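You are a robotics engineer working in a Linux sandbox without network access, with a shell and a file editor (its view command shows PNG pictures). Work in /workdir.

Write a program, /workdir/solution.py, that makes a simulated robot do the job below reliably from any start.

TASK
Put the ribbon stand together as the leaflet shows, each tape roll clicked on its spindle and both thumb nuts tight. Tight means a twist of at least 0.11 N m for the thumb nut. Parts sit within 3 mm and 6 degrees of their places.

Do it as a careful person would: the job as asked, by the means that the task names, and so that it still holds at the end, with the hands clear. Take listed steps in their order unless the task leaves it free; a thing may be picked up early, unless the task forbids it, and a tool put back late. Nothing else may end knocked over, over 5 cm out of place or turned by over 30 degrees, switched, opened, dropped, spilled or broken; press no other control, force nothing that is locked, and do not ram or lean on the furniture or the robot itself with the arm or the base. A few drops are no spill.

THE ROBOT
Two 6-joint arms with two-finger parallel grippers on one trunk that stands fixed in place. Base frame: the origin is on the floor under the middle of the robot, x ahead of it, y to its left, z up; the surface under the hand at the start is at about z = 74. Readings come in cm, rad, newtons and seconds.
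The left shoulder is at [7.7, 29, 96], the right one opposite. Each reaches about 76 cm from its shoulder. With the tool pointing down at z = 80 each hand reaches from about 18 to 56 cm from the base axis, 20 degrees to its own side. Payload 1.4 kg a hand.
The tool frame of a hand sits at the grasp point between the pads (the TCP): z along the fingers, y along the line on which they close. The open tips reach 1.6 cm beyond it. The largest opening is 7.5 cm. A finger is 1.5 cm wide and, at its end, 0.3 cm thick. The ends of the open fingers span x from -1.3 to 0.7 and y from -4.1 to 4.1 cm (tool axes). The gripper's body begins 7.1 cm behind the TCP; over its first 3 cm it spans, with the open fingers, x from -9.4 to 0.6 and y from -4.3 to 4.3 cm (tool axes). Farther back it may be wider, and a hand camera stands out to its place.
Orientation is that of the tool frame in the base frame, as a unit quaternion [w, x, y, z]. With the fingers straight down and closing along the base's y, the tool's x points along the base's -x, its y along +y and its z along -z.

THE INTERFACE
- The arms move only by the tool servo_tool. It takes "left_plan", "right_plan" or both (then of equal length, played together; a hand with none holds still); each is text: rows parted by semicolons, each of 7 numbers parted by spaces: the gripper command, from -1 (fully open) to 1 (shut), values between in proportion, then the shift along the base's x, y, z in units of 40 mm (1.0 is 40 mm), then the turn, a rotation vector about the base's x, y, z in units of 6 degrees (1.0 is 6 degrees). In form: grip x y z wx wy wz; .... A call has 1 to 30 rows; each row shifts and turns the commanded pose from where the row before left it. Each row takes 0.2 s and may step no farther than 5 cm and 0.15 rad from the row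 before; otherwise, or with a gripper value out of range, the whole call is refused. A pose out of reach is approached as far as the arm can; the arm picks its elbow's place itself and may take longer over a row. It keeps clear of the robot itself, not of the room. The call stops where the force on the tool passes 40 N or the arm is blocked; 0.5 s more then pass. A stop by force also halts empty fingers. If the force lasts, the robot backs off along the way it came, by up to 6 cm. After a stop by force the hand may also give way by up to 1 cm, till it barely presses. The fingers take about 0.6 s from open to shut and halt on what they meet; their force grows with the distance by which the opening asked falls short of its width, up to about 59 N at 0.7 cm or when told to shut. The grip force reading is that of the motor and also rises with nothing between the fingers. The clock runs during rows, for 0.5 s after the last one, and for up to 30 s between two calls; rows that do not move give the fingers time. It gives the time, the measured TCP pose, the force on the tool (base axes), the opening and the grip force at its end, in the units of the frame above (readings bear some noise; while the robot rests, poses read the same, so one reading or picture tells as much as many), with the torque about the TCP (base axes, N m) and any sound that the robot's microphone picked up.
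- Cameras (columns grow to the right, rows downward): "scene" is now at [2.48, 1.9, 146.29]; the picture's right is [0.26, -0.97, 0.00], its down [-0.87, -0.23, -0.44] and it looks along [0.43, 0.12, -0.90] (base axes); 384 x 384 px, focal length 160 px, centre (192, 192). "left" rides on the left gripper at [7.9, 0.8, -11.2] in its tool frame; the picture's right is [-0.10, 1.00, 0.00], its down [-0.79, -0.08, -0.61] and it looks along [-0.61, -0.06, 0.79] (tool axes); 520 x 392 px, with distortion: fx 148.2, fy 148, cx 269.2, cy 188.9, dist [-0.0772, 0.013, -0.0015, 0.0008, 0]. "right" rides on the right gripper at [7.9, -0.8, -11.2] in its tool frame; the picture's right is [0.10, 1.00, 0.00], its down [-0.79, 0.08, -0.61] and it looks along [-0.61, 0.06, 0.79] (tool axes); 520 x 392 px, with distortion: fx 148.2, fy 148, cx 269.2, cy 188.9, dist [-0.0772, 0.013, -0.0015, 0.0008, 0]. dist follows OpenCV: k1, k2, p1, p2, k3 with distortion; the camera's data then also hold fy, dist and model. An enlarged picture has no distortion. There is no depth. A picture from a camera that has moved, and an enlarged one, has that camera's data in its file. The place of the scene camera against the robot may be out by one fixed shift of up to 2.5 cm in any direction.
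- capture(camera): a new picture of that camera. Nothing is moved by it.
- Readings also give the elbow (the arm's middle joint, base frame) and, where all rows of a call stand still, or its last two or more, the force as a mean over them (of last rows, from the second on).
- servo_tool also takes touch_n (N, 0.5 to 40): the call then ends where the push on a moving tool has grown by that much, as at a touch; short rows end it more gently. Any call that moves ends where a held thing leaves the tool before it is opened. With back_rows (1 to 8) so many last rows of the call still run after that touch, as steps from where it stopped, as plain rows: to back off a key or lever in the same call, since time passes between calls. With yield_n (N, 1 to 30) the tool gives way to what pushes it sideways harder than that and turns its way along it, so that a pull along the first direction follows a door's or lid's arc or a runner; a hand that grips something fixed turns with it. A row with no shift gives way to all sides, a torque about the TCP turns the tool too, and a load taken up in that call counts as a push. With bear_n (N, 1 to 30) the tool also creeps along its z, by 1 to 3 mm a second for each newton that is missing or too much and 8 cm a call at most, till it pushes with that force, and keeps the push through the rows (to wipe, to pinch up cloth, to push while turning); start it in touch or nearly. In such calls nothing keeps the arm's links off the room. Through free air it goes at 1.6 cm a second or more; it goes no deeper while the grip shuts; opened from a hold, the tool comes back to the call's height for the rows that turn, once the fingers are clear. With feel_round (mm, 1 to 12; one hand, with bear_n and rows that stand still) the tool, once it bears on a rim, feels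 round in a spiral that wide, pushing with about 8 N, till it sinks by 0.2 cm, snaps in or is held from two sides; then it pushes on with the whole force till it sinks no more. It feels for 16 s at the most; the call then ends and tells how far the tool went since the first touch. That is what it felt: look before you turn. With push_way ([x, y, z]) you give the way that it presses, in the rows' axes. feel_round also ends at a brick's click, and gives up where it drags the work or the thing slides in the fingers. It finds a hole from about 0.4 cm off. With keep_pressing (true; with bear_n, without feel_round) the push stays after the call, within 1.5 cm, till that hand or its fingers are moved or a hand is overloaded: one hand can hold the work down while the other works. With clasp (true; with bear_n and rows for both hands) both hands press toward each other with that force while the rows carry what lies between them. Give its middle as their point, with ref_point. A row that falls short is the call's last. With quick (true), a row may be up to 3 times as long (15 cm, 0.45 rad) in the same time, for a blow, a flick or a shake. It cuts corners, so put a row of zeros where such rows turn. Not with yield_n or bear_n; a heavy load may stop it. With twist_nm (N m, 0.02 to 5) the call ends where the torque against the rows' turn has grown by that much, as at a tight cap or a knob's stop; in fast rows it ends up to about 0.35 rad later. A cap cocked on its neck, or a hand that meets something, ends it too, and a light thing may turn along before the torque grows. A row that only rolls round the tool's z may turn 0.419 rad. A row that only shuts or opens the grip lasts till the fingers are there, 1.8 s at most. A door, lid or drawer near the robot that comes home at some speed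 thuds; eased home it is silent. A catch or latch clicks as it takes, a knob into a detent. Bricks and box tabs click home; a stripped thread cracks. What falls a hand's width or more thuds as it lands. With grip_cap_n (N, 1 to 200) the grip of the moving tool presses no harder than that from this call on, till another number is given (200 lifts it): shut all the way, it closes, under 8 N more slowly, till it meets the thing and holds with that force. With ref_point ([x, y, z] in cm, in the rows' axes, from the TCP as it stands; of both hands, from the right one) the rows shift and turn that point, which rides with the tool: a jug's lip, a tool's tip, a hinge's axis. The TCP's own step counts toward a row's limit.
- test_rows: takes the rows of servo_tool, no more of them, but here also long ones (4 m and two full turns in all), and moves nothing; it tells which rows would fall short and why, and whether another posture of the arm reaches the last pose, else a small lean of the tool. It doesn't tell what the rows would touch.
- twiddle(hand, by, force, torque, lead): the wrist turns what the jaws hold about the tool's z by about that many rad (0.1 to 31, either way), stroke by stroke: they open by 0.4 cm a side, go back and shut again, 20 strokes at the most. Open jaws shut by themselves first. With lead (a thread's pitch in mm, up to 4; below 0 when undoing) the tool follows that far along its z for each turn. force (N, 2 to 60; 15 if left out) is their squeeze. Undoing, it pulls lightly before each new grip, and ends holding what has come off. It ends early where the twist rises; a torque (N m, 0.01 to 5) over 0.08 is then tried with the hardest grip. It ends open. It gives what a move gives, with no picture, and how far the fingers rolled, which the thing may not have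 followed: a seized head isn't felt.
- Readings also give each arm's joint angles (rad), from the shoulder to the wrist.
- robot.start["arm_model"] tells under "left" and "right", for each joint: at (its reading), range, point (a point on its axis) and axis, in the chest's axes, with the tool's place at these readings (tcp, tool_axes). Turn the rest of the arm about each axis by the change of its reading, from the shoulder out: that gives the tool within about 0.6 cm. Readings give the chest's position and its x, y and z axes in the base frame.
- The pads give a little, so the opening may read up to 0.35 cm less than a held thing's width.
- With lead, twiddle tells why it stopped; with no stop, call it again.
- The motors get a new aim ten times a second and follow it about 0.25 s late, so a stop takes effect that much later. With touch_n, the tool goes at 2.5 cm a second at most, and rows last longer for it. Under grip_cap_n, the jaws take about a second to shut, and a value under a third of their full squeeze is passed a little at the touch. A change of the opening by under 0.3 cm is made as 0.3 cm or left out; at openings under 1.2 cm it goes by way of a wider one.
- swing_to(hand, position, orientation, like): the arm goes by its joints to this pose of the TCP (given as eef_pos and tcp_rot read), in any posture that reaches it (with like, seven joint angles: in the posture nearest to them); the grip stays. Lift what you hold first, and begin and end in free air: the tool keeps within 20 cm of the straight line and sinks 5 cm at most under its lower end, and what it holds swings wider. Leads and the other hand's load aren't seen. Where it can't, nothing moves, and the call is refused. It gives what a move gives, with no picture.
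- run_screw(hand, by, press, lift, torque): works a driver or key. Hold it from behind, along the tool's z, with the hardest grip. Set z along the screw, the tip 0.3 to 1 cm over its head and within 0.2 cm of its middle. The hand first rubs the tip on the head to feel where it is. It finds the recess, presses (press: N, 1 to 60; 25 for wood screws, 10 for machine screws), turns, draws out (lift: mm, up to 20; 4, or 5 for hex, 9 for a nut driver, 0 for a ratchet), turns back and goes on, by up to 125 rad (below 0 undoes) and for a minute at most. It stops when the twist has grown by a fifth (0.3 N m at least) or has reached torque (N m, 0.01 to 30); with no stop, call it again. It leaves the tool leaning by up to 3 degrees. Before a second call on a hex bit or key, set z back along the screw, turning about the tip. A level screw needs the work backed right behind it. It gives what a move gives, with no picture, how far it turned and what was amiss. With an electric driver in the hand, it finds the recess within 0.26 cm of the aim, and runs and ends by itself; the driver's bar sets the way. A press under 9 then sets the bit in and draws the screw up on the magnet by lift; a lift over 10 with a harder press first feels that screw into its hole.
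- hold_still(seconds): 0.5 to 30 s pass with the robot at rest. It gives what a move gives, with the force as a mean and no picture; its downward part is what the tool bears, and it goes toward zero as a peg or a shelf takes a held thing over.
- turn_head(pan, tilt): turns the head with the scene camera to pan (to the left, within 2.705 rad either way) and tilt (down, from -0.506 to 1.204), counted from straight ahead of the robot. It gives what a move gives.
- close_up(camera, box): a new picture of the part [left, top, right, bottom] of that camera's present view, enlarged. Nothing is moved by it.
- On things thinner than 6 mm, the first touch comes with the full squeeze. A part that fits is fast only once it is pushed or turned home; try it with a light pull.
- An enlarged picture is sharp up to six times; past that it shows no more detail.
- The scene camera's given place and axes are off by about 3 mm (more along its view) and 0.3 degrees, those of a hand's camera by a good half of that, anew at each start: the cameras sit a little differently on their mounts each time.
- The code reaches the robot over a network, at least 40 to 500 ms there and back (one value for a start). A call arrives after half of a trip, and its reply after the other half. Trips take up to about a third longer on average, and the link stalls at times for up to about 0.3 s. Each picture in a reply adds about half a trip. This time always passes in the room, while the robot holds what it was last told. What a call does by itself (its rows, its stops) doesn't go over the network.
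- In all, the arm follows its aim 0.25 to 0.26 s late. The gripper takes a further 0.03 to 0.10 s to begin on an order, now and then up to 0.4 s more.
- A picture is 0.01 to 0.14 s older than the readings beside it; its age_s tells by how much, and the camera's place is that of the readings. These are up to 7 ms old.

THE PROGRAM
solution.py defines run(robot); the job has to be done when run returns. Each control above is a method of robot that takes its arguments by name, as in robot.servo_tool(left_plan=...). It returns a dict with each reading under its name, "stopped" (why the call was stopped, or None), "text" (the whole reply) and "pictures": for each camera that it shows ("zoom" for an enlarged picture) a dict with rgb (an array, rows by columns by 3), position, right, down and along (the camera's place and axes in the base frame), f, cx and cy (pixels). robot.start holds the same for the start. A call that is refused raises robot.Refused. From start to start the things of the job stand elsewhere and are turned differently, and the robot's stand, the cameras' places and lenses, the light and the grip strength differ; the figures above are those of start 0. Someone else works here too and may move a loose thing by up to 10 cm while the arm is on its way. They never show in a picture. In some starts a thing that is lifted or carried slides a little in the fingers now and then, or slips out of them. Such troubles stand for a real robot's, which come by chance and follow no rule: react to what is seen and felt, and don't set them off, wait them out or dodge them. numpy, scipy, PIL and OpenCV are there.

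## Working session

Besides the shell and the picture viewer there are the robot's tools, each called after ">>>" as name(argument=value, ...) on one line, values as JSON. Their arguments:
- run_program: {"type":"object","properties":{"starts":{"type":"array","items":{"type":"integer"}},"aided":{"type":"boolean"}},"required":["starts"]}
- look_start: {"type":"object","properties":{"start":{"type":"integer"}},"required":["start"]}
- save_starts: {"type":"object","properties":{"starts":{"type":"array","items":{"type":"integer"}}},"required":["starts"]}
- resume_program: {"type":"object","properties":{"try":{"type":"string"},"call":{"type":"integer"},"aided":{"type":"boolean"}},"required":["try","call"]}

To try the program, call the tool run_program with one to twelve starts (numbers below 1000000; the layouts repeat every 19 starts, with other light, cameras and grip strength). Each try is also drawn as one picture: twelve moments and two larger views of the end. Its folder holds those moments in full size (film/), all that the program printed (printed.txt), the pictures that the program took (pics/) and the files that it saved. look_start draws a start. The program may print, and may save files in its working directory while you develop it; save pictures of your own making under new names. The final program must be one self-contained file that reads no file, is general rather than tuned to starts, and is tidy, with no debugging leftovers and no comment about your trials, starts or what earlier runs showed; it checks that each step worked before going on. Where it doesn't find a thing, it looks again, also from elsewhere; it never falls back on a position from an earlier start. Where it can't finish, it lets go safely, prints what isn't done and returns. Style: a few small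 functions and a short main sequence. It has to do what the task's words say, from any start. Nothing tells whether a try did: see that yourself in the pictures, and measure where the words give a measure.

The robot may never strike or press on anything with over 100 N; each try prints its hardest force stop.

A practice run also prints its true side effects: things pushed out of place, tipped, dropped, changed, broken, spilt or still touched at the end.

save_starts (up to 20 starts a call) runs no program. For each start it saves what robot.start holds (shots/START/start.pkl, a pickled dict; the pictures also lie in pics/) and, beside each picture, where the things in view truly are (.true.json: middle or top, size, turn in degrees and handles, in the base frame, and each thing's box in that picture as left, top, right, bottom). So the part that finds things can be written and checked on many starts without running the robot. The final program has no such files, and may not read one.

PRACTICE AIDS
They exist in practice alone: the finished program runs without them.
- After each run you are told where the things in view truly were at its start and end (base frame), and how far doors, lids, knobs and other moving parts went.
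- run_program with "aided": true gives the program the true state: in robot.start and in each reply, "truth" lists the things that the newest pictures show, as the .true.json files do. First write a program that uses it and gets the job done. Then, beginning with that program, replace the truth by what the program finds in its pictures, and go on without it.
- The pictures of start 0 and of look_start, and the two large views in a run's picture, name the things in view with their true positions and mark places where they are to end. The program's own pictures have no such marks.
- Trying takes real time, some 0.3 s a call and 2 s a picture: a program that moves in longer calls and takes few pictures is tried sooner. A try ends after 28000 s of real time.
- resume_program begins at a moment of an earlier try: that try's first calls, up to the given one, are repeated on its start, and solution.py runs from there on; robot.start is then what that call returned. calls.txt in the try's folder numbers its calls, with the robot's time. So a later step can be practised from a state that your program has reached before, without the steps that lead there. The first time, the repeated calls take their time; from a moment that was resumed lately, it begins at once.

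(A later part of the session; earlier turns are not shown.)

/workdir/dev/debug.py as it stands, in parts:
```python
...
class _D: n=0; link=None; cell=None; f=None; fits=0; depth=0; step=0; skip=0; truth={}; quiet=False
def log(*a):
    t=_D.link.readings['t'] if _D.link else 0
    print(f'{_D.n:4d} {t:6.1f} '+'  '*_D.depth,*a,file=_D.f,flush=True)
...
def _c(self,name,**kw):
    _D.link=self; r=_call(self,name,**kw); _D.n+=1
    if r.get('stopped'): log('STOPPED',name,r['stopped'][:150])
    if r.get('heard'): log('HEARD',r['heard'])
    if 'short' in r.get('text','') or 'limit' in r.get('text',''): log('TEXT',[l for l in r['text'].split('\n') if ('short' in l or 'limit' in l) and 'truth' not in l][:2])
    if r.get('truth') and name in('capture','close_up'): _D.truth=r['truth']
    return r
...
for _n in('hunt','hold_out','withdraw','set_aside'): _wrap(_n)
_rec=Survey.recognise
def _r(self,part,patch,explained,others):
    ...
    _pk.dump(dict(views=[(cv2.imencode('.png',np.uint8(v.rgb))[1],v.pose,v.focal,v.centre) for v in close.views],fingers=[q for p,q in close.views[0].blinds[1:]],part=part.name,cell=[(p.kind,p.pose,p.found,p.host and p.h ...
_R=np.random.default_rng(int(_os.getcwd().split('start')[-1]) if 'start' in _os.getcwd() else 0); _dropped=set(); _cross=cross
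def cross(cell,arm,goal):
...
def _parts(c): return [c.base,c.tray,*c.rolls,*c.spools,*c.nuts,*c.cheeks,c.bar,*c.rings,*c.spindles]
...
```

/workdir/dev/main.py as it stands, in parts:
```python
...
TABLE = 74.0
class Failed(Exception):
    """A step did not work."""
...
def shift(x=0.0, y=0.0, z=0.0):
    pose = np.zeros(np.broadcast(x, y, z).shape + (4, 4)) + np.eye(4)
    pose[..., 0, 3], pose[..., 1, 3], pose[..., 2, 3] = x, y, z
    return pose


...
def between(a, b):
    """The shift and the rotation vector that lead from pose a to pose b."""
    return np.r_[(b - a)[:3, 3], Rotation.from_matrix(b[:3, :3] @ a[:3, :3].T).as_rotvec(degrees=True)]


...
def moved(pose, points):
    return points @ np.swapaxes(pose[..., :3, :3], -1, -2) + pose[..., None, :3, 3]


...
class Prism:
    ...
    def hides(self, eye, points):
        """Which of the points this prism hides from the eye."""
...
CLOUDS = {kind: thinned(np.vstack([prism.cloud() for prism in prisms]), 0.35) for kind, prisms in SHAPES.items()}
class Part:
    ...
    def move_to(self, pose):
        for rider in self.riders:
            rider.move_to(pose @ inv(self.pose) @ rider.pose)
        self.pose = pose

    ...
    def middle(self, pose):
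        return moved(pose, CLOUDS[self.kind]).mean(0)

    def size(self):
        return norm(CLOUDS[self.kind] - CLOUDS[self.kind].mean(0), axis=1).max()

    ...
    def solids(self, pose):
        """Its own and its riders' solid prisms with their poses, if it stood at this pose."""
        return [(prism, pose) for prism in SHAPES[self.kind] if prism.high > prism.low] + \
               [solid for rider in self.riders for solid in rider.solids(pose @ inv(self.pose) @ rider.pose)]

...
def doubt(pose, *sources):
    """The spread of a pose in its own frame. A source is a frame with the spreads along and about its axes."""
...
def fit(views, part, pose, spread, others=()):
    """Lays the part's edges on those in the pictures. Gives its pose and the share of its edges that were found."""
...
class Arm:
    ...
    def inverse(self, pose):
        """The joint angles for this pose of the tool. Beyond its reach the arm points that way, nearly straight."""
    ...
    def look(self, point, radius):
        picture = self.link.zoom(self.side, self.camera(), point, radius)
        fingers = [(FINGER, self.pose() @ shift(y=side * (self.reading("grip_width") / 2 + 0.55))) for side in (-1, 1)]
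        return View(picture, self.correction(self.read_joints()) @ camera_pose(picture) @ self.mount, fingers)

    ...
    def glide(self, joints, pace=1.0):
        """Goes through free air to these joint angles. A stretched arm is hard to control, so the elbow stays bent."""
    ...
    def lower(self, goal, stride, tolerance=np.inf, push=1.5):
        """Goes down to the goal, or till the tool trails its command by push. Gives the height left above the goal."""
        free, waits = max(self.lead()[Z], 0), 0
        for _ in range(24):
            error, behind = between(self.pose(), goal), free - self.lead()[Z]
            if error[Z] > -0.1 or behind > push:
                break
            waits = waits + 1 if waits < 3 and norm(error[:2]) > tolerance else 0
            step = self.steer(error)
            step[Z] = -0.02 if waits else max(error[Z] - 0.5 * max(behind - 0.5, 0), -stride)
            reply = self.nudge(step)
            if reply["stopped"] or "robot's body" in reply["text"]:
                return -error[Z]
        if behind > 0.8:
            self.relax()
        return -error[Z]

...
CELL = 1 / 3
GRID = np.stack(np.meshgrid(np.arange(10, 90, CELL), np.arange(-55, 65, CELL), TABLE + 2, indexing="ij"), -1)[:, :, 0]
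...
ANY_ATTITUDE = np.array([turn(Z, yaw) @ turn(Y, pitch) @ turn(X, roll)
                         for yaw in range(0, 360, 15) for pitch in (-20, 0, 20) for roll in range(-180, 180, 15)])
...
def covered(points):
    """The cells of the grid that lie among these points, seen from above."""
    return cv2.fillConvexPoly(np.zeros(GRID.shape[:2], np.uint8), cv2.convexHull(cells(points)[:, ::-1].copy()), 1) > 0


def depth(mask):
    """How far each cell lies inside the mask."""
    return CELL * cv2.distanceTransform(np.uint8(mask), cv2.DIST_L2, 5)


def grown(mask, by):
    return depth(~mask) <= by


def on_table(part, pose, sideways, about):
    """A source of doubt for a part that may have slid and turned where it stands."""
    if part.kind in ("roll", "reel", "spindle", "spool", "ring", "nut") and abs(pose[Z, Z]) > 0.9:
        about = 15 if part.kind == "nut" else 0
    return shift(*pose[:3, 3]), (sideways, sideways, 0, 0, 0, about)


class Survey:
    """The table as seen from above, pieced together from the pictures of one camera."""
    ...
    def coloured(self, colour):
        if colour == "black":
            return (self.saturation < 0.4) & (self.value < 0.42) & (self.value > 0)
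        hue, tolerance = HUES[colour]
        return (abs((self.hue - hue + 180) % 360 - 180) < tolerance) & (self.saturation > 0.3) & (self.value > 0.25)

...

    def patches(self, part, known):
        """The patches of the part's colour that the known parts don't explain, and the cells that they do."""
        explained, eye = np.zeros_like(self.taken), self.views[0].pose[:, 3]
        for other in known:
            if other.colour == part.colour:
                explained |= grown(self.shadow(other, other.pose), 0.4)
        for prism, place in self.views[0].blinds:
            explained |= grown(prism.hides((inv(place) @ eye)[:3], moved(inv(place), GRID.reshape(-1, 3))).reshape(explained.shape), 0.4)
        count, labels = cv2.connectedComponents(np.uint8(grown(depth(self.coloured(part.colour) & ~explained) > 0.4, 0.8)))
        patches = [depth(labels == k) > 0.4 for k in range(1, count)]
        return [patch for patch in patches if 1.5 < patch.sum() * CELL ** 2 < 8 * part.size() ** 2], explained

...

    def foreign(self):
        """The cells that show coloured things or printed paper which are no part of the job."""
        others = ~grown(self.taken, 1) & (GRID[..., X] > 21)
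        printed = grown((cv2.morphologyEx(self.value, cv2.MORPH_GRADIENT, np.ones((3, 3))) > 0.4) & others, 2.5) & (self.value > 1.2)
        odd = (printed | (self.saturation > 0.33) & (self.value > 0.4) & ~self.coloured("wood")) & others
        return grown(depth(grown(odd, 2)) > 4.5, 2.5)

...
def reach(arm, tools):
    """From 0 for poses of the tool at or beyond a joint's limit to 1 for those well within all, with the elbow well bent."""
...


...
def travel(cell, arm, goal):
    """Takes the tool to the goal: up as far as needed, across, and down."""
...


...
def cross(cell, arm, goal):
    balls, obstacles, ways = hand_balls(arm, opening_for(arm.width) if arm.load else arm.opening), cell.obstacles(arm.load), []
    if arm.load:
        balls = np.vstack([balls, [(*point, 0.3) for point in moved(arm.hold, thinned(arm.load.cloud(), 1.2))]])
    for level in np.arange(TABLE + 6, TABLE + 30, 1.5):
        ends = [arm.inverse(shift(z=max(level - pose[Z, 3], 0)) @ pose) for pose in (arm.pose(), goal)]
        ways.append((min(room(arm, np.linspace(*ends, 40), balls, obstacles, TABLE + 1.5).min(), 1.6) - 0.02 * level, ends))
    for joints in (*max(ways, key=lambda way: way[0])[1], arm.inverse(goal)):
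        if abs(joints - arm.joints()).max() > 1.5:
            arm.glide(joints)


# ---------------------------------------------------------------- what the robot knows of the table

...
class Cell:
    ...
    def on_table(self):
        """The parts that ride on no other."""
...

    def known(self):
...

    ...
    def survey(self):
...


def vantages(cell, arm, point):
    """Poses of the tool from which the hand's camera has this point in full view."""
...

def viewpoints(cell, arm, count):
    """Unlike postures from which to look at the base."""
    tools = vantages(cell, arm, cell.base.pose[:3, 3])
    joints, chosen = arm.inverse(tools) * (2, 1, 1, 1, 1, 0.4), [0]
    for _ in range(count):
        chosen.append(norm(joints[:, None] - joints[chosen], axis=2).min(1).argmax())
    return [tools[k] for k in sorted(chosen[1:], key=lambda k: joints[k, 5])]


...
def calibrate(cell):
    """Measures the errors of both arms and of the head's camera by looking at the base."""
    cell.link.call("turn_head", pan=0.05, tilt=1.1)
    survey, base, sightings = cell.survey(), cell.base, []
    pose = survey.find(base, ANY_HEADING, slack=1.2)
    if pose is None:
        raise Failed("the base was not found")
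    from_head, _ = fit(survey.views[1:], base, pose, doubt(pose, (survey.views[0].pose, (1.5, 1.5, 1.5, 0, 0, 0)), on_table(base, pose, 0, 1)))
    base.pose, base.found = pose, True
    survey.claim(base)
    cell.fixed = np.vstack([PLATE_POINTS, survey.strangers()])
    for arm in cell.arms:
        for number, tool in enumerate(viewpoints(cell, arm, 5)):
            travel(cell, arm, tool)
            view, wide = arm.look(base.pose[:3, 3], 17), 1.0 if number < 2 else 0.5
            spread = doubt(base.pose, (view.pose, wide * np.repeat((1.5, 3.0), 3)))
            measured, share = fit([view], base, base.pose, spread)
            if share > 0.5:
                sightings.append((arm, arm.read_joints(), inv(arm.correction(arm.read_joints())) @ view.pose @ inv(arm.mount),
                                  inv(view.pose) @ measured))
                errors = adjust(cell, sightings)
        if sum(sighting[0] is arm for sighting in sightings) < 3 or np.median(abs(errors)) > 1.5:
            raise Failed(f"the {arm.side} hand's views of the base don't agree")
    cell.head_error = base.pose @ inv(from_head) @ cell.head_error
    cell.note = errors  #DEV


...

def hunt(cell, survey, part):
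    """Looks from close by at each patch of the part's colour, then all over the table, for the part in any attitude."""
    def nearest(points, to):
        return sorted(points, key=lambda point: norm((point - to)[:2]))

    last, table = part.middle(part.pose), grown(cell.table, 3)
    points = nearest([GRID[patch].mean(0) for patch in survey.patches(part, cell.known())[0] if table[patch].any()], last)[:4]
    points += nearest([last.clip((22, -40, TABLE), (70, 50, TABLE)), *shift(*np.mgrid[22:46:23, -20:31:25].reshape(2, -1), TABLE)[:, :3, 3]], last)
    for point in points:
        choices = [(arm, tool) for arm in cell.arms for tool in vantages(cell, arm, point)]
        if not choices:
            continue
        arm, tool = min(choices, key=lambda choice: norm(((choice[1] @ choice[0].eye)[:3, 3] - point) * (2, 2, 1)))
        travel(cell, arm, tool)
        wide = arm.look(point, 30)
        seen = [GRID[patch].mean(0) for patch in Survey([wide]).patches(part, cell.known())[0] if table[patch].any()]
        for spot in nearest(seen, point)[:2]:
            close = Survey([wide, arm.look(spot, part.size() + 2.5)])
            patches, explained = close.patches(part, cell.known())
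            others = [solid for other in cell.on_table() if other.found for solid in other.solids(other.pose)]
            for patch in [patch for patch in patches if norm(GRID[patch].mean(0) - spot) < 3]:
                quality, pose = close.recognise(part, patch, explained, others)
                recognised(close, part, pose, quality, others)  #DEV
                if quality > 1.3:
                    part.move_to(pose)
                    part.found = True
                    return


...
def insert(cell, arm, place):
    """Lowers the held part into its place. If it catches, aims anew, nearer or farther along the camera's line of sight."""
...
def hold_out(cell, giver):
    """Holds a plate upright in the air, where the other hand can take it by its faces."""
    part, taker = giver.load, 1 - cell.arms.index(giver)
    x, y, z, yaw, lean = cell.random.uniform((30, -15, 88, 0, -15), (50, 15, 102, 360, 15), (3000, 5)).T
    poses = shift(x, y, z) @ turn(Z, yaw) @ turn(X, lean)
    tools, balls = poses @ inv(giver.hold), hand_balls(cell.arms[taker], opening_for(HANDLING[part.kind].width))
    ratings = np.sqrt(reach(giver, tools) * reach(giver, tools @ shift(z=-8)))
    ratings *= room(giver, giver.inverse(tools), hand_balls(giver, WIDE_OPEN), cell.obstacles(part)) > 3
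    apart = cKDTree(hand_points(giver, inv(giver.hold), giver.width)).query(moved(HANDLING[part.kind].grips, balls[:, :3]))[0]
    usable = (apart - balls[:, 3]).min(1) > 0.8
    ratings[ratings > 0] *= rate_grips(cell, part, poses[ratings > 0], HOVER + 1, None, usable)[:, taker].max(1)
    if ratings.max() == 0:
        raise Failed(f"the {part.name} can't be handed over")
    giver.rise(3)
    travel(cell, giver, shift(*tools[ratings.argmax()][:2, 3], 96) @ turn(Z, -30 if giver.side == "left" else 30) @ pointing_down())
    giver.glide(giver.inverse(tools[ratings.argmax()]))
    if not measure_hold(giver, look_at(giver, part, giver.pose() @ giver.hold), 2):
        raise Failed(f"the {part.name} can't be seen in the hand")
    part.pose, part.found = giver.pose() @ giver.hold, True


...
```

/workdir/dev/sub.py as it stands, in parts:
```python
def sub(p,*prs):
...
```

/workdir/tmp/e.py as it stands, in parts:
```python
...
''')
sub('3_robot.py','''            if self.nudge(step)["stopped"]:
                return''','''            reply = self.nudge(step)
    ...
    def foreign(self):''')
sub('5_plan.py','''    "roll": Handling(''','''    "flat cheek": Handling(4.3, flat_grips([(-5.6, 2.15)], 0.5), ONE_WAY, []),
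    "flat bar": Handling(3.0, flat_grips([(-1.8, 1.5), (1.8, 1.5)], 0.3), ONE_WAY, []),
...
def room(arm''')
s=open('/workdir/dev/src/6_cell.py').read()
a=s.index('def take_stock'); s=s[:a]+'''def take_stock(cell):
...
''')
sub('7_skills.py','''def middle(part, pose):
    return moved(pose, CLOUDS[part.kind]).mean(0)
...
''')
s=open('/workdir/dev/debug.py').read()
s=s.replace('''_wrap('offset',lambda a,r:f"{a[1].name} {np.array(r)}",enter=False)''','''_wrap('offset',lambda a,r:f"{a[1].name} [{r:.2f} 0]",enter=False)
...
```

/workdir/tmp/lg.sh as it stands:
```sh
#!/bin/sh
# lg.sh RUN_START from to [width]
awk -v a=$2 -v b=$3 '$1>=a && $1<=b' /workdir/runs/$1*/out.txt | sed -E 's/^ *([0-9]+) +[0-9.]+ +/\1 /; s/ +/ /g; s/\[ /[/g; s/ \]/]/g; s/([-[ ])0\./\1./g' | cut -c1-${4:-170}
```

View /workdir/tmp/a.png

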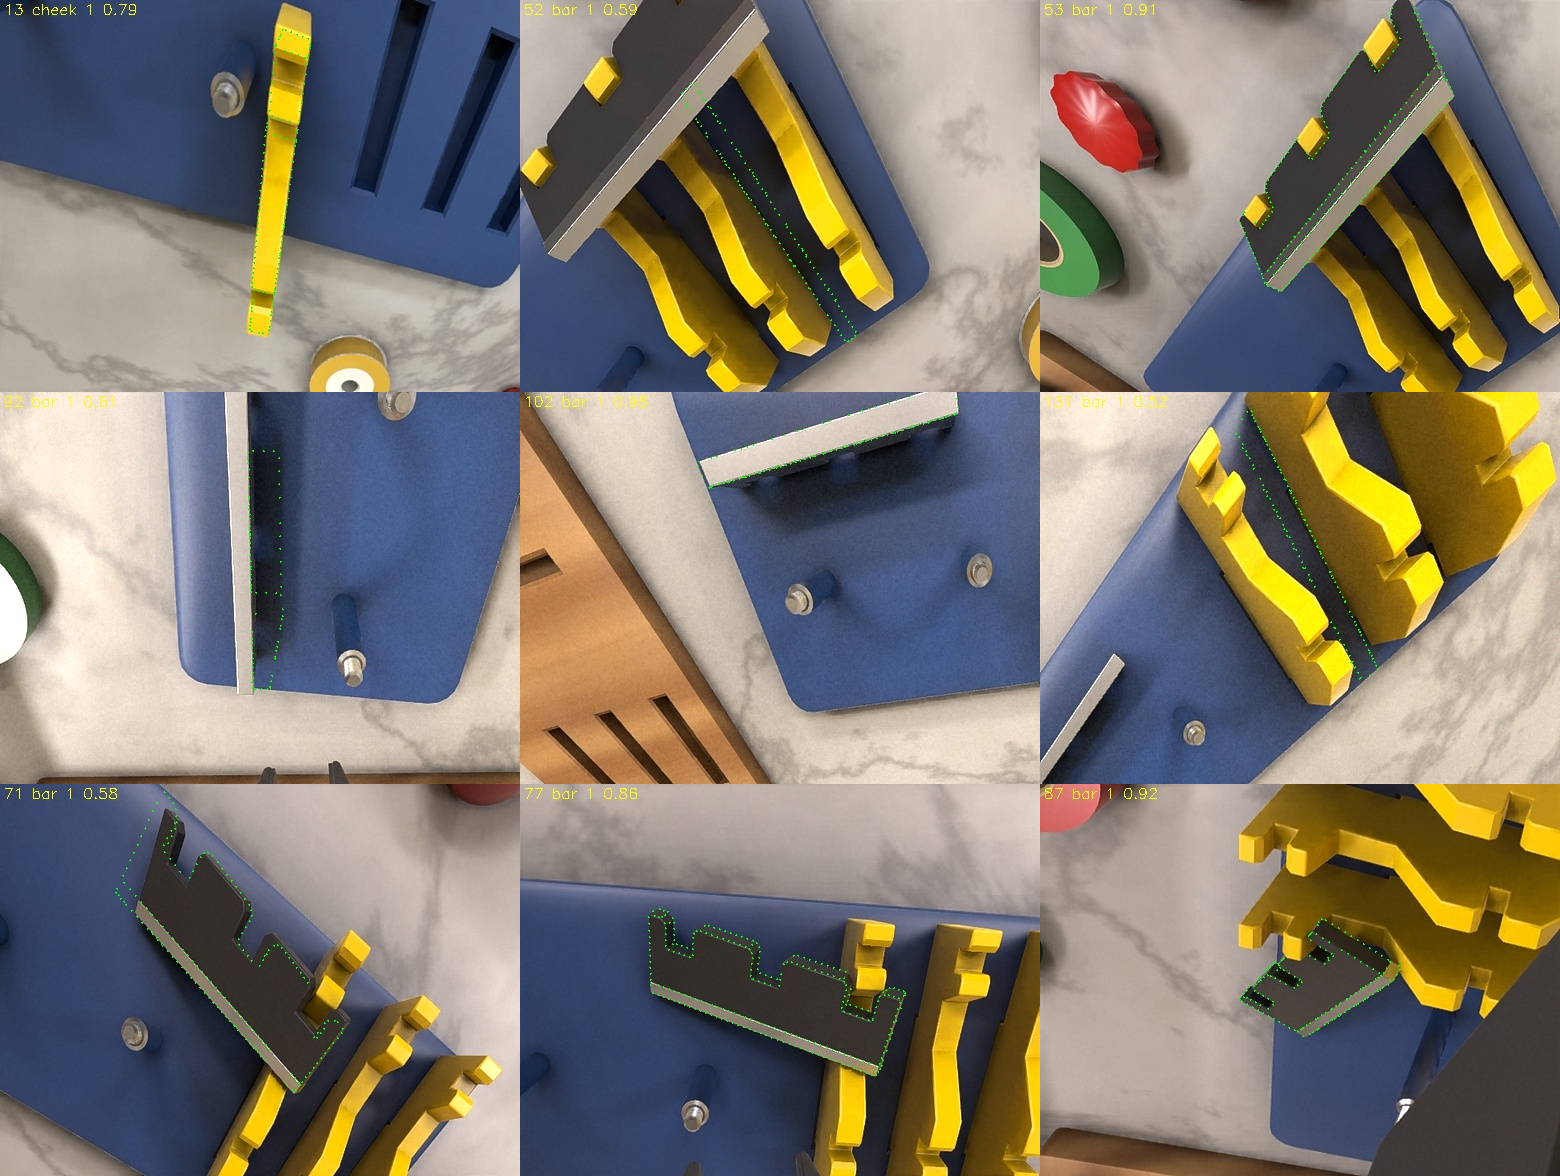

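```bash
cd /workdir && sh tmp/lg.sh 044_start1/ 345 520 150 2>/dev/null | head -5; awk '$1>=345 && $1<=515' runs/044_start1/out.txt | sed -E 's/^ *([0-9]+) +[0-9.]+ +/\1 /; s/ +/ /g; s/\[ /[/g; s/ \]/]/g; s/([-[ ])0\./\1./g' | cut -c1-150
```

```text
345 cross [1] left err [.19 .06 -.36 .31 .03 -.29] q [28. 46. 57. 66. 89. -2.] lead [. . . . . .]
347 fit#52 bar 1 .59 d [. . -. -. . .] 
347 RECOG bar 1 q 1.13 fit# 52 [41.42 8.75 77.92] tilt 23
348 fit#53 bar 1 .91 d [. -. . -. . .] | true [34.9, 7.3, 80.6] y-92 t45 err [1. .34 .2]
348 RECOG bar 1 q 1.49 fit# 53 [35.92 7.63 80.81] tilt 45
348 take_stock [12] base[40.5 -.1] tray[42.5 -25.2] red roll[27.8 8.7] green roll[27.5 -8.7] pink spool[25.6 20.5] gold spool[54.9 18.2] purple spool[
348 pick left bar 1 
349 cross [1] left err [-.15 .14 .54 .16 -.5 -.22] q [64. 9. 138. 8. 129. -37.] lead [. . . . . .]
350 fit#54 bar 1 .79 d [-.16 -.2 .1 .31 .08 1.01] | true [34.9, 7.3, 80.6] y-92 t45 err [.84 .15 .3]
356 lower [6] left .04 err [-.03 -.04 -.04 -.18 .09 .24] F[.1 . 1.5] lead [-. .1 -.5 .1 1. .5]
357 fit#55 bar 1 .78 d [.1 .11 -.09 .04 .05 .15] | true [34.9, 7.3, 80.6] y-92 t45 err [.94 .26 .21]
361 lower [4] left -.09 err [.05 .07 .09 -.04 -. .17] F[-1.3 -.9 .7] lead [.1 .1 -.4 .2 .6 .3]
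363 lower [2] left -.11 err [-.03 -.09 .11 -.37 .14 -.04] F[-.9 -2.8 -.4] lead [.2 -.1 -.3 -.4 .9 .4]
366 lower [3] left -.06 err [-.05 -.07 .06 .3 .27 .27] F[-.4 -.1 2.7] lead [-.1 . -.5 .5 1. .3]
367 pick [19] [34.92 9.35 81.62] yaw -91 tilt 45 F[-.2 .9 1.] w 2.91
367 hold_out left
367 FAILED the bar 1 can't be handed over
367 recover 
367 set_aside left
367 put_down left 
371 cross [3] left err [-.42 .14 -.29 .12 .15 -.42] q [20. 25. 120. 35. 90. 67.] lead [. . . . . .]
372 fit#56 bar 1 .93 d [.08 .16 -.03 .55 -1.35 -.12] | true [33.8, 17.0, 78.1] y47 t92 err [.73 .33 -.01]
375 lower [3] left -.10 err [.16 -.17 .1 .07 -.13 .2] F[-.9 -.4 -.7] lead [.6 -.2 .2 -.1 -.1 .1]
379 lower [4] left .67 err [-.01 .02 -.73 -.03 -.19 .05] F[2.4 -.6 4.5] lead [.3 -.2 -.3 . -.7 .4]
381 take_stock 
383 cross [2] left err [-.23 -.09 -.02 .48 -.29 -.35] q [-44. 4. 96. 81. 90. -44.] lead [. . . . . .]
390 take_stock [9] base[40.5 -.1] tray[42.5 -25.2] red roll[27.8 8.7] green roll[27.5 -8.7] pink spool[25.6 20.5] gold spool[54.9 18.2] purple spool[4
390 pick left bar 1 
391 cross [1] left err [-.07 .09 -.53 -.39 .47 .25] q [9. 31. 108. 47. 80. 54.] lead [. . . . . .]
392 fit#57 bar 1 .98 d [-.4 -.18 -. -.45 .4 -.04] | true [33.3, 17.1, 74.3] y46 t90 err [.53 .25 .05]
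395 lower [3] left -.14 err [.11 .02 .14 .03 -.26 .04] F[-3.7 .6 1.8] lead [.3 -.2 .2 -.3 -.3 .1]
396 fit#58 bar 1 .95 d [-.01 .11 .02 .02 .04 .2] | true [33.3, 17.1, 74.3] y46 t90 err [.52 .36 .07]
399 lower [3] left .02 err [.09 -.05 -.02 .07 -.09 -.13] F[-3.9 . 1.5] lead [.1 -.2 .2 . -.4 .]
400 pick [10] [35.17 19.03 75.68] yaw 47 tilt 13 F[. -.3 .3] w 2.92
400 hold_out left
406 cross [5] left err [3.9 -4.46 2.64 .51 .35 .42] q [49. 51. 42. 87. 90. 19.] lead [. . . . . .]
408 fit#59 bar 1 .90 d [.05 -. .22 -.53 -.24 .44] | true [38.2, -7.1, 93.3] y-112 t0 err [1.04 .25 .21]
408 route [0] bar 1 right spot None [.74 .64 .46] None
408 pick right bar 1 
409 cross [1] right err [.43 .17 -.05 .47 .05 -.08] q [35. 26. 67. 71. 79. -32.] lead [. . . . . .]
410 fit#60 bar 1 .94 d [.21 .01 -.12 .66 -.8 -.75] | true [38.2, -7.1, 93.3] y-112 t0 err [1.24 .24 .09]
414 lower [4] left -.06 err [.06 .09 .06 -.01 -.09 .05] F[1.5 . 1.3] lead [-.2 -.3 .2 . -.5 -.3]
415 fit#61 bar 1 .87 d [.06 -.12 -.01 .06 -.35 -.14] | true [38.2, -7.1, 93.3] y-112 t0 err [1.29 .12 .08]
418 lower [3] left -.04 err [-.11 .01 .04 -.17 .14 -.23] F[-.1 -.1 .3] lead [-.2 -.3 -.4 -.5 -.2 -.1]
419 pick [11] [40.09 -5.51 95.21] yaw 68 tilt 21 F[-.4 .6 .6] w .51
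419 withdraw left
422 TEXT ['left hand out of reach, approached as far as the arm can: row 10 (row 10: the arm would meet the other arm; short by 1.7 cm and .035 rad)']
424 TEXT ['left hand out of reach, approached as far as the arm can: row 1 (row 1: the arm would meet the other arm; short by .8 cm and .017 rad)']
424 cross [3] left err [-23.35 46.18 7.17 -63.88 47.74 80.15] q [54. 31. 116. -25. 145. -72.] lead [. . . . . .]
424 insert right 
425 TEXT ['right hand out of reach, approached as far as the arm can: row 1 (row 1: the arm would meet the other arm; short by 1.6 cm and .0 rad)']
426 TEXT ['left hand out of reach, approached as far as the arm can: row 1 (row 1: the arm would meet the other arm; short by 1.9 cm and .035 rad)']
427 TEXT ['left hand out of reach, approached as far as the arm can: row 1 (row 1: the arm would meet the other arm; short by 1.7 cm and .035 rad)']
427 cross [2] left err [-23.36 46.17 7.14 -64.02 47.74 80.02] q [53. 31. 116. -25. 145. -72.] lead [. . . . . .]
428 TEXT ['right hand out of reach, approached as far as the arm can: row 1 (row 1: the arm would meet the other arm; short by 1.9 cm and .035 rad)']
429 TEXT ['right hand out of reach, approached as far as the arm can: row 1 (row 1: the arm would meet the other arm; short by 1.9 cm and .035 rad)']
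429 cross [2] right err [-8.03 14.1 -9.86 -4.82 8.54 20.39] q [33. 24. 81. 49. 81. -33.] lead [. . . . . .]
431 fit#62 bar 1 .86 d [.13 -.09 -.23 -2.15 -.06 .05] | true [42.7, -6.4, 94.3] y-113 t10 err [.88 .2 -.33]
431 fit#63 base .45 d [-.2 -.21 -.22 -.09 .28 .36] | true [39.5, -.5, 78.3] y-92 t0 err [.81 .2 -.22]
431 fit#64 base .46 d [-.2 -.21 -.22 -.1 .27 .34] | true [39.5, -.5, 78.3] y-92 t0 err [.81 .2 -.22]
432 TEXT ['right hand out of reach, approached as far as the arm can: row 1 (row 1: the arm would meet the other arm; short by .7 cm and .035 rad)']
433 TEXT ['right hand out of reach, approached as far as the arm can: row 1 (row 1: the arm would meet the other arm; short by .8 cm and .035 rad)']
434 TEXT ['right hand out of reach, approached as far as the arm can: row 1 (row 1: the arm would meet the other arm; short by .8 cm and .035 rad)']
435 TEXT ['right hand out of reach, approached as far as the arm can: row 1 (row 1: the arm would meet the other arm; short by .7 cm and .035 rad)']
436 TEXT ['right hand out of reach, approached as far as the arm can: row 1 (row 1: the arm would meet the other arm; short by .8 cm and .035 rad)']
437 TEXT ['right hand out of reach, approached as far as the arm can: row 1 (row 1: the arm would meet the other arm; short by .9 cm and .035 rad)']
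438 TEXT ['right hand out of reach, approached as far as the arm can: row 1 (row 1: the arm would meet the other arm; short by .8 cm and .035 rad)']
439 TEXT ['right hand out of reach, approached as far as the arm can: row 1 (row 1: the arm would meet the other arm; short by .8 cm and .035 rad)']
440 TEXT ['right hand out of reach, approached as far as the arm can: row 1 (row 1: the arm would meet the other arm; short by .7 cm and .035 rad)']
441 TEXT ['right hand out of reach, approached as far as the arm can: row 1 (row 1: the arm would meet the other arm; short by .9 cm and .035 rad)']
442 TEXT ['right hand out of reach, approached as far as the arm can: row 1 (row 1: the arm would meet the other arm; short by .8 cm and .035 rad)']
443 TEXT ['right hand out of reach, approached as far as the arm can: row 1 (row 1: the arm would meet the other arm; short by .8 cm and .035 rad)']
444 TEXT ['right hand out of reach, approached as far as the arm can: row 1 (row 1: the arm would meet the other arm; short by .8 cm and .035 rad)']
445 TEXT ['right hand out of reach, approached as far as the arm can: row 1 (row 1: the arm would meet the other arm; short by .8 cm and .035 rad)']
446 TEXT ['right hand out of reach, approached as far as the arm can: row 1 (row 1: the arm would meet the other arm; short by .8 cm and .035 rad)']
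447 TEXT ['right hand out of reach, approached as far as the arm can: row 1 (row 1: the arm would meet the other arm; short by .8 cm and .035 rad)']
448 TEXT ['right hand out of reach, approached as far as the arm can: row 1 (row 1: the arm would meet the other arm; short by .8 cm and .035 rad)']
449 TEXT ['right hand out of reach, approached as far as the arm can: row 1 (row 1: the arm would meet the other arm; short by .8 cm and .035 rad)']
450 TEXT ['right hand out of reach, approached as far as the arm can: row 1 (row 1: the arm would meet the other arm; short by .7 cm and .035 rad)']
451 TEXT ['right hand out of reach, approached as far as the arm can: row 1 (row 1: the arm would meet the other arm; short by .7 cm and .035 rad)']
452 TEXT ['right hand out of reach, approached as far as the arm can: row 1 (row 1: the arm would meet the other arm; short by .8 cm and .035 rad)']
453 TEXT ['right hand out of reach, approached as far as the arm can: row 1 (row 1: the arm would meet the other arm; short by .8 cm and .035 rad)']
454 TEXT ['right hand out of reach, approached as far as the arm can: row 1 (row 1: the arm would meet the other arm; short by .8 cm and .035 rad)']
455 TEXT ['right hand out of reach, approached as far as the arm can: row 1 (row 1: the arm would meet the other arm; short by .7 cm and .035 rad)']
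455 lower [24] left 11.83 err [-8.41 13.75 -11.83 -3.04 9.48 20.64] F[5. .5 1.2] lead [. . . . . .]
456 fit#65 bar 1 .89 d [.01 .01 -.06 -.02 -.15 .11] | true [42.8, -6.3, 94.4] y-113 t10 err [.89 .18 -.34]
456 fit#66 base .41 d [-.03 -.05 -.01 -.07 -.01 -.01] | true [39.5, -.5, 78.3] y-92 t0 err [.78 .16 -.23]
456 fit#67 base .38 d [-.03 -.06 -.01 . -.01 .04] | true [39.5, -.5, 78.3] y-92 t0 err [.78 .15 -.23]
456 FAILED the base is not where it was
456 recover 
458 set_aside right
458 put_down right 
460 TEXT ['left hand out of reach, approached as far as the arm can: row 1 (row 1: the arm would meet the other arm; short by 1.9 cm and .035 rad)']
461 TEXT ['left hand out of reach, approached as far as the arm can: row 1 (row 1: the arm would meet the other arm; short by 1.9 cm and .035 rad)']
461 cross [2] left err [-23.45 45.68 4.3 -63.79 45.27 81.6] q [53. 26. 114. -15. 145. -72.] lead [. . . . . .]
462 TEXT ['right hand out of reach, approached as far as the arm can: row 3 (row 3: the arm would meet the other arm; short by 2.9 cm and .07 rad)']
463 TEXT ['right hand out of reach, approached as far as the arm can: row 1 (row 1: the arm would meet the other arm; short by 2.0 cm and .035 rad)']
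463 cross [2] right err [3.2 2.23 -14.79 -1.48 7.47 -16.52] q [32. 30. 73. 50. 81. -26.] lead [. . . . . .]
464 fit#68 bar 1 .91 d [. . .26 1.91 -.47 .04] | true [44.4, -5.4, 94.1] y-121 t8 err [1. .24 -.19]
465 TEXT ['right hand out of reach, approached as far as the arm can: row 1 (row 1: the arm would meet the other arm; short by .8 cm and .035 rad)']
466 TEXT ['right hand out of reach, approached as far as the arm can: row 1 (row 1: the arm would meet the other arm; short by .9 cm and .035 rad)']
467 TEXT ['right hand out of reach, approached as far as the arm can: row 1 (row 1: the arm would meet the other arm; short by .9 cm and .035 rad)']
468 TEXT ['right hand out of reach, approached as far as the arm can: row 1 (row 1: the arm would meet the other arm; short by .9 cm and .035 rad)']
469 TEXT ['right hand out of reach, approached as far as the arm can: row 1 (row 1: the arm would meet the other arm; short by 1.0 cm and .035 rad)']
470 TEXT ['right hand out of reach, approached as far as the arm can: row 1 (row 1: the arm would meet the other arm; short by .8 cm and .035 rad)']
471 TEXT ['right hand out of reach, approached as far as the arm can: row 1 (row 1: the arm would meet the other arm; short by .9 cm and .035 rad)']
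472 TEXT ['right hand out of reach, approached as far as the arm can: row 1 (row 1: the arm would meet the other arm; short by .9 cm and .035 rad)']
473 TEXT ['right hand out of reach, approached as far as the arm can: row 1 (row 1: the arm would meet the other arm; short by 1.0 cm and .035 rad)']
474 TEXT ['right hand out of reach, approached as far as the arm can: row 1 (row 1: the arm would meet the other arm; short by .9 cm and .035 rad)']
475 TEXT ['right hand out of reach, approached as far as the arm can: row 1 (row 1: the arm would meet the other arm; short by .8 cm and .035 rad)']
476 TEXT ['right hand out of reach, approached as far as the arm can: row 1 (row 1: the arm would meet the other arm; short by 1.0 cm and .035 rad)']
477 TEXT ['right hand out of reach, approached as far as the arm can: row 1 (row 1: the arm would meet the other arm; short by 1.0 cm and .035 rad)']
478 TEXT ['right hand out of reach, approached as far as the arm can: row 1 (row 1: the arm would meet the other arm; short by .9 cm and .035 rad)']
479 TEXT ['right hand out of reach, approached as far as the arm can: row 1 (row 1: the arm would meet the other arm; short by .8 cm and .035 rad)']
480 TEXT ['right hand out of reach, approached as far as the arm can: row 1 (row 1: the arm would meet the other arm; short by 1.0 cm and .035 rad)']
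481 TEXT ['right hand out of reach, approached as far as the arm can: row 1 (row 1: the arm would meet the other arm; short by 1.0 cm and .035 rad)']
482 TEXT ['right hand out of reach, approached as far as the arm can: row 1 (row 1: the arm would meet the other arm; short by 1.0 cm and .035 rad)']
483 TEXT ['right hand out of reach, approached as far as the arm can: row 1 (row 1: the arm would meet the other arm; short by .9 cm and .035 rad)']
484 TEXT ['right hand out of reach, approached as far as the arm can: row 1 (row 1: the arm would meet the other arm; short by .9 cm and .035 rad)']
485 TEXT ['right hand out of reach, approached as far as the arm can: row 1 (row 1: the arm would meet the other arm; short by 1.0 cm and .035 rad)']
486 TEXT ['right hand out of reach, approached as far as the arm can: row 1 (row 1: the arm would meet the other arm; short by .9 cm and .035 rad)']
487 TEXT ['right hand out of reach, approached as far as the arm can: row 1 (row 1: the arm would meet the other arm; short by 1.0 cm and .035 rad)']
488 TEXT ['right hand out of reach, approached as far as the arm can: row 1 (row 1: the arm would meet the other arm; short by .8 cm and .035 rad)']
488 lower [24] left 17.86 err [3.25 2.3 -17.85 -3.35 7.27 -16.22] F[3. -1.6 7.8] lead [. . . . . .]
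489 TEXT ['right hand out of reach, approached as far as the arm can: row 1 (row 1: the arm would meet the other arm; short by .7 cm and .035 rad)']
490 TEXT ['right hand out of reach, approached as far as the arm can: row 1 (row 1: the arm would meet the other arm; short by .6 cm and .035 rad)']
491 TEXT ['right hand out of reach, approached as far as the arm can: row 1 (row 1: the arm would meet the other arm; short by .8 cm and .035 rad)']
492 TEXT ['right hand out of reach, approached as far as the arm can: row 1 (row 1: the arm would meet the other arm; short by .7 cm and .035 rad)']
493 TEXT ['right hand out of reach, approached as far as the arm can: row 1 (row 1: the arm would meet the other arm; short by .7 cm and .035 rad)']
494 TEXT ['right hand out of reach, approached as far as the arm can: row 1 (row 1: the arm would meet the other arm; short by .8 cm and .035 rad)']
495 TEXT ['right hand out of reach, approached as far as the arm can: row 1 (row 1: the arm would meet the other arm; short by .9 cm and .035 rad)']
496 TEXT ['right hand out of reach, approached as far as the arm can: row 1 (row 1: the arm would meet the other arm; short by .7 cm and .035 rad)']
497 TEXT ['right hand out of reach, approached as far as the arm can: row 1 (row 1: the arm would meet the other arm; short by .7 cm and .035 rad)']
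498 TEXT ['right hand out of reach, approached as far as the arm can: row 1 (row 1: the arm would meet the other arm; short by .7 cm and .035 rad)']
499 TEXT ['right hand out of reach, approached as far as the arm can: row 1 (row 1: the arm would meet the other arm; short by .8 cm and .035 rad)']
500 TEXT ['right hand out of reach, approached as far as the arm can: row 1 (row 1: the arm would meet the other arm; short by .9 cm and .035 rad)']
501 TEXT ['right hand out of reach, approached as far as the arm can: row 1 (row 1: the arm would meet the other arm; short by .8 cm and .035 rad)']
502 TEXT ['right hand out of reach, approached as far as the arm can: row 1 (row 1: the arm would meet the other arm; short by .7 cm and .035 rad)']
503 TEXT ['right hand out of reach, approached as far as the arm can: row 1 (row 1: the arm would meet the other arm; short by .7 cm and .035 rad)']
504 TEXT ['right hand out of reach, approached as far as the arm can: row 1 (row 1: the arm would meet the other arm; short by .6 cm and .035 rad)']
505 TEXT ['right hand out of reach, approached as far as the arm can: row 1 (row 1: the arm would meet the other arm; short by .7 cm and .035 rad)']
506 TEXT ['right hand out of reach, approached as far as the arm can: row 1 (row 1: the arm would meet the other arm; short by .7 cm and .035 rad)']
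507 TEXT ['right hand out of reach, approached as far as the arm can: row 1 (row 1: the arm would meet the other arm; short by .7 cm and .035 rad)']
508 TEXT ['right hand out of reach, approached as far as the arm can: row 1 (row 1: the arm would meet the other arm; short by .8 cm and .035 rad)']
509 TEXT ['right hand out of reach, approached as far as the arm can: row 1 (row 1: the arm would meet the other arm; short by .8 cm and .035 rad)']
510 TEXT ['right hand out of reach, approached as far as the arm can: row 1 (row 1: the arm would meet the other arm; short by .7 cm and .035 rad)']
511 TEXT ['right hand out of reach, approached as far as the arm can: row 1 (row 1: the arm would meet the other arm; short by .7 cm and .035 rad)']
512 TEXT ['right hand out of reach, approached as far as the arm can: row 1 (row 1: the arm would meet the other arm; short by .7 cm and .035 rad)']
512 lower [24] left 18.92 err [3.28 2.29 -18.92 -3.33 7.14 -16.08] F[3.5 -3.2 6.1] lead [. . . . . .]
512 FAILED something is in the way of the bar 1
512 recover 
514 TEXT ['left hand out of reach, approached as far as the arm can: row 1 (row 1: the arm would meet the other arm; short by .6 cm and .0 rad)']
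514 set_aside right
514 put_down right 
```

```bash
cd /workdir && cp -r dev/src tmp/src_044 && python3 - <<'E'
import sys,re; sys.path.insert(0,'dev')
from sub import sub
p='/workdir/dev/src/4_survey.py'; s=open(p).read()
a=s.index('    def patches(self, part, known):'); b=s.index('    def foreign(self):')
s=s[:a]+s[b:]
s+='''

class Glimpse:
    """What a survey shows of a lost part: the patches of its colour that the known parts don't explain."""

    def __init__(self, survey, part, cell):
        self.survey, self.part, self.explained = survey, part, np.zeros_like(survey.taken)
        self.solids = [solid for other in cell.on_table() if other.found for solid in other.solids(other.pose)]
        self.eye = survey.views[0].pose[:3, 3]
        for other in cell.known():
            if other.colour == part.colour:
                self.explained |= grown(survey.shadow(other, other.pose), 0.4)
        for prism, place in survey.views[0].blinds:
            hidden = prism.hides(moved(inv(place), self.eye[None])[0], moved(inv(place), GRID.reshape(-1, 3)))
            self.explained |= grown(hidden.reshape(self.explained.shape), 0.4)
        count, labels = cv2.connectedComponents(np.uint8(grown(depth(survey.coloured(part.colour) & ~self.explained) > 0.4, 0.8)))
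        patches, table = [depth(labels == k) > 0.4 for k in range(1, count)], grown(cell.table, 3)
        self.patches = [covered(GRID[patch]) for patch in patches
                        if 1.5 < patch.sum() * CELL ** 2 < 8 * part.size() ** 2 and table[patch].any()]

    def nearest(self, point):
        return sorted(self.patches, key=lambda patch: norm((GRID[patch].mean(0) - point)[:2]))

    def overlap(self, pose, patches):
        shadow = self.survey.shadow(self.part, pose)
        return max([np.count_nonzero(shadow & patch) / np.count_nonzero(shadow & ~self.explained | patch) for patch in patches] + [0])

    def weigh(self, pose, slack):
        """Fits the part near this pose. Gives how well its edges and its outline then match, and the pose."""
        for spreads in np.outer((slack, 0.4), (0.5, 0.5, 1.0, 9, 9, 9)):
            spread = doubt(pose, (shift(*self.part.middle(pose)), spreads))
            pose, share = fit(self.survey.views[1:], self.part, pose, spread, self.solids)
        sunk = max(TABLE - 0.5 - moved(pose, CLOUDS[self.part.kind])[:, Z].min(), 0)
        return share + self.overlap(pose, self.patches) - 0.3 * sunk, pose

    def guesses(self, patch):
        """The poses, in any attitude, in which the part explains this patch best."""
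        part, ray, poses = self.part, GRID[patch].mean(0) - self.eye, []
        lowest = -0.1 if part.kind in ("spool", "roll", "ring") else -2
        for attitude in ANY_ATTITUDE[ANY_ATTITUDE[:, Z, Z] > lowest] @ shift(*-part.middle(np.eye(4))):
            heights = np.array([0, 2, 5]) + TABLE - moved(attitude, CLOUDS[part.kind])[:, Z].min()
            poses += [shift(*self.eye + ray * (height - self.eye[Z]) / ray[Z]) @ attitude for height in heights]
        fits = [self.weigh(pose, 1) for pose in sorted(poses, key=lambda pose: -self.overlap(pose, [patch]))[:60:2]]
        return [pose for _, pose in sorted(fits, key=lambda entry: -entry[0])[:4]]
'''
open(p,'w').write(s)
p='/workdir/dev/src/6_cell.py'; s=open(p).read()
a=s.index('def hunt(')
s=s[:a]+'''def viewer(cell, point):
    return max(cell.arms, key=lambda arm: len(vantages(cell, arm, point)))


def inspect(cell, part, point):
    """Looks at a point from three sides, and notes the part's pose if one explains all the pictures."""
    arm, glimpses, guesses = viewer(cell, point), [], [part.pose]
    for tool in viewpoints(cell, arm, point, 3):
        travel(cell, arm, tool)
        glimpse = Glimpse(Survey([arm.look(point, 30), arm.look(point, part.size() + 4.5)]), part, cell)
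        glimpses.append(glimpse)
        guesses += [pose for patch in glimpse.nearest(point)[:2] if norm(GRID[patch].mean(0) - point) < 8 for pose in glimpse.guesses(patch)]
    weighed = [[glimpse.weigh(pose, 0.7) for glimpse in glimpses] for pose in guesses]
    best = max(weighed, key=lambda fits: sum(quality for quality, _ in fits))
    recognised(glimpses, part, best)  #DEV
    if sum(quality for quality, _ in best) > 3.6:
        part.move_to(max(best, key=lambda entry: entry[0])[1])
        part.found = True


def leads(cell, survey, part):
    """Where a lost part may be: where it was last, and at the patches of its colour in the head's and then the hands' pictures."""
    last = part.middle(part.pose).clip((18, -45, TABLE), (70, 55, TABLE + 3))
    if part.pose[Z, 3] > TABLE - 1:
        yield last
    yield from (GRID[patch].mean(0) for patch in Glimpse(survey, part, cell).nearest(last)[:4])
    for point in sorted(np.mgrid[22:46:23, -20:31:25, TABLE:TABLE + 1].reshape(3, -1).T, key=lambda point: norm(point - last)):
        arm = viewer(cell, point)
        for tool in viewpoints(cell, arm, point, 1):
            travel(cell, arm, tool)
            yield from (GRID[patch].mean(0) for patch in Glimpse(Survey([arm.look(point, 30)]), part, cell).nearest(point)[:2])


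def hunt(cell, survey, part):
    """Looks from close by for a lost part, in any attitude."""
    tried = []
    for point in leads(cell, survey, part):
        if all(norm(point - other) > 3 for other in tried):
            tried.append(point)
            inspect(cell, part, point)
        if part.found:
            break
'''
open(p,'w').write(s)
sub('6_cell.py','''def viewpoints(cell, arm, count):
    """Unlike postures from which to look at the base."""
    tools = vantages(cell, arm, cell.base.pose[:3, 3])
    joints, chosen = arm.inverse(tools) * (2, 1, 1, 1, 1, 0.4), [0]
    for _ in range(count):''','''def viewpoints(cell, arm, point, count):
    """Unlike postures from which to look at a point."""
    tools = vantages(cell, arm, point)
    joints, chosen = arm.inverse(tools) * (2, 1, 1, 1, 1, 0.4), [0]
    for _ in range(min(count, len(tools))):''','viewpoints(cell, arm, 5)','viewpoints(cell, arm, base.pose[:3, 3], 5)')
sub('3_robot.py','''"robot's body" in reply["text"]''','''"would meet" in reply["text"]''')
sub('7_skills.py','''cell.random.uniform((30, -15, 88, 0, -15), (50, 15, 102, 360, 15), (3000, 5)).T''','''cell.random.uniform((30, -8, 88, 0, -15), (50, 8, 102, 360, 15), (5000, 5)).T''',
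'''    ratings = np.sqrt(reach(giver, tools) * reach(giver, tools @ shift(z=-8)))
''','''    ratings = np.sqrt(reach(giver, tools) * reach(giver, tools @ shift(z=-8))) * ((giver.mirror @ tools)[:, Y, Z] > 0.5)
''')
sub('5_plan.py','''            arm.glide(joints)
''','''            arm.glide(joints)
    if norm(between(arm.pose(), goal)[:3]) > 10:
        raise Failed(f"the {arm.side} arm can't get through")
''')
p='/workdir/dev/debug.py'; s=open(p).read()
a=s.index('_rec=Survey.recognise'); b=s.index('_R=np.random')
s=s[:a]+'''_wg=Glimpse.weigh
def _r(self,*a):
    _D.quiet=True
    try: return _wg(self,*a)
    finally: _D.quiet=False
Glimpse.weigh=_r
def recognised(gl,part,best):
    n=_D.fits+1
    for g,(q,pose) in zip(gl,best): fit(g.survey.views[1:],part,pose,np.eye(6)*1e-4,g.solids)
    if not best: return
    pose=max(best,key=lambda e:e[0])[1]
    log('RECOG',part.name,'q',np.round([q for q,_ in best],1),'#%d'%n,part.middle(pose).round(1),'tilt %.0f'%np.degrees(np.arccos(np.clip(pose[2,2],-1,1))))
    _pk.dump(dict(gl=[([(cv2.imencode('.png',np.uint8(v.rgb))[1],v.pose,v.focal,v.centre) for v in g.survey.views],[q for p,q in g.survey.views[0].blinds[1:]]) for g in gl],table=_D.cell.table,part=part.name,cell=[(p.kind,p.pose,p.found,p.host and p.host.name) for p in _parts(_D.cell)],truth=_D.truth),open(f'ov/rec{n:04d}.pkl','wb'))
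'''+s[b:]
s=s.replace("if 'short' in r.get('text','') or","if ('short' in r.get('text','') and _D.n>getattr(_D,'tn',-9)+8 and not setattr(_D,'tn',_D.n)) or")
open(p,'w').write(s)
E
sh dev/build.sh 7; python3 -c "import ast;ast.parse(open('solution.py').read())"; python3 - <<'E'
import sys; sys.path.insert(0,'/workdir/dev')
import main as m, numpy as np
print(np.mgrid[22:46:23, -20:31:25, m.TABLE:m.TABLE + 1].reshape(3, -1).T)
E
cat tmp/t5.py | head -30
```

```text
[[ 22. -20.  74.]
 [ 22.   5.  74.]
 [ 22.  30.  74.]
 [ 45. -20.  74.]
 [ 45.   5.  74.]
 [ 45.  30.  74.]]
from sv import *; from t4 import FakeRobot
import __main__; __main__.FakeRobot=FakeRobot
C=pickle.load(open('cells.pkl','rb')); ims=[]
def desc(arm,tool): 
    q=arm.inverse(tool); return f"{arm.side[0]}{np.degrees(np.arccos(-tool[2,2])):.0f}"
def go(cell,part,goal,entry,keep=None):
    out=''
    for _ in range(3):
        try: arm,grip,spot=route(cell,part,goal,entry,keep)
        except Failed as e: return 'FAIL '+str(e)
        out+=desc(arm,part.pose@grip)+('~' if spot is not None else '')+f'({cell.note[2]:.2f})'; part.ride_on(None); part.found=True
        part.move_to(goal if spot is None else spot)
        if spot is None or keep is not None: return out
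    return out+'FAIL'
for k in map(int,sys.argv[1:]):
    cell=C[k]; places=leaflet(cell); t=time.time(); site,swept,bl=base_site(cell,places); o=[]
    print(k,'base',cell.base.pose[:2,3],round(heading(cell.base.pose)),'->',site[:2,3],round(heading(site)),[b.name for b in bl],'cost %.1f'%cell.note,base_ratings(cell,site[None],places),'%.0fs'%(time.time()-t))
    im=np.zeros(GRID.shape,np.uint8); im[cell.table]=90; im[swept]=(90,140,90); im[cell.footprints(None)]=(200,120,60)
    for p in bl: o.append(p.name+':'+go(cell,p,site@places[p].pose,places[p].entry,grown(swept,1.5))); im[outline(p,p.pose)]=(0,200,255)
    r=rate_grips(cell,cell.base,np.array([cell.base.pose,site]),2,cell.obstacles(cell.base)).prod(0).max(); o.append('carry %.2f'%r)
    cell.base.move_to(site); im[outline(cell.base,site)&~(depth(outline(cell.base,site))>.5)]=(0,0,255)
    for p,pl in places.items():
        if not p.found and not p.host: continue
        s=p.name[:3]+p.name[-1]+':'
        if p.kind=='roll':
            sp=cell.spindles[cell.rolls.index(p)]; s+=go(cell,p,sp.pose@shift(z=.25),2.05)+'|'; p.kind='reel'; p.ride_on(cell.tray); sp.ride_on(None)
        s+=go(cell,p,site@pl.pose,pl.entry); p.ride_on(cell.base); o.append(s)
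    print('   ',' '.join(o),'%.0fs'%(time.time()-t),flush=True); ims.append(im[::-1,::-1].copy())
montage(ims,4,out=f'/workdir/tmp/p{sys.argv[1]}.png')
```

```bash
cd /workdir/tmp && cat sv.py | head -20; sed -n 1,14p t4.py
```

```text
import sys,pickle,time; sys.path.insert(0,'/workdir/dev')
import main; from main import *; from vis import *
np.set_printoptions(precision=2,suppress=True,linewidth=170)
def load(k):
    L=pickle.load(open((f'/workdir/runs/005_start{k}' if k<10 else f'/workdir/runs/008_start{k}')+'/log.pkl','rb'))
    T=[]
    for e in L:
        for t in e['truth']:
            if not any(t['name']==u['name'] and norm(np.subtract(t['centre'],u['centre']))<1 for u in T): T.append(t)
    return [View(e['pic'],camera_pose(e['pic'])) for e in [L[0]]+L[2:8]],T
def tp(t,z): return shift(*t['centre'][:2],z)@turn(Z,t['yaw'])
def corrected(k):
    V,T=load(k); base=Part('base','base','blue'); B=tp(T[0],74)
    M=Survey(V).find(base,shift(z=74)@turn(Z,np.arange(0,360,6)),1.2)
    for v in V: v.pose=B@inv(M)@v.pose
    base.pose=B; return V,T,base,M
from sv import *
import ak
class FakeRobot:
    def __init__(s,k): s.start=pickle.load(open(f'/workdir/shots/{k%19}/start.pkl','rb'))
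def make(k,show=False):
    V,T=load(k); cell=Cell(FakeRobot(k)); base=cell.base; B=tp(T[0],74); s=Survey(V)
    pose=s.find(base,ANY_HEADING,1.2); q=s.quality
    M,_=fit(V[1:],base,pose,doubt(pose,(V[0].pose,(1.5,1.5,1.5,0,0,0)),on_table(base,pose,0,1)))
    for v in V: v.pose=B@inv(M)@v.pose
    base.pose=B; base.found=True; s=Survey(V); cell.survey=lambda:s
    main.travel=lambda *a:(_ for _ in ()).throw(Failed('missing'))
    Q={}; 
    def sr(sv,p,f=main.search):
        r=f(sv,p); Q[p.name]=max(sv.quality[0]); return r
```

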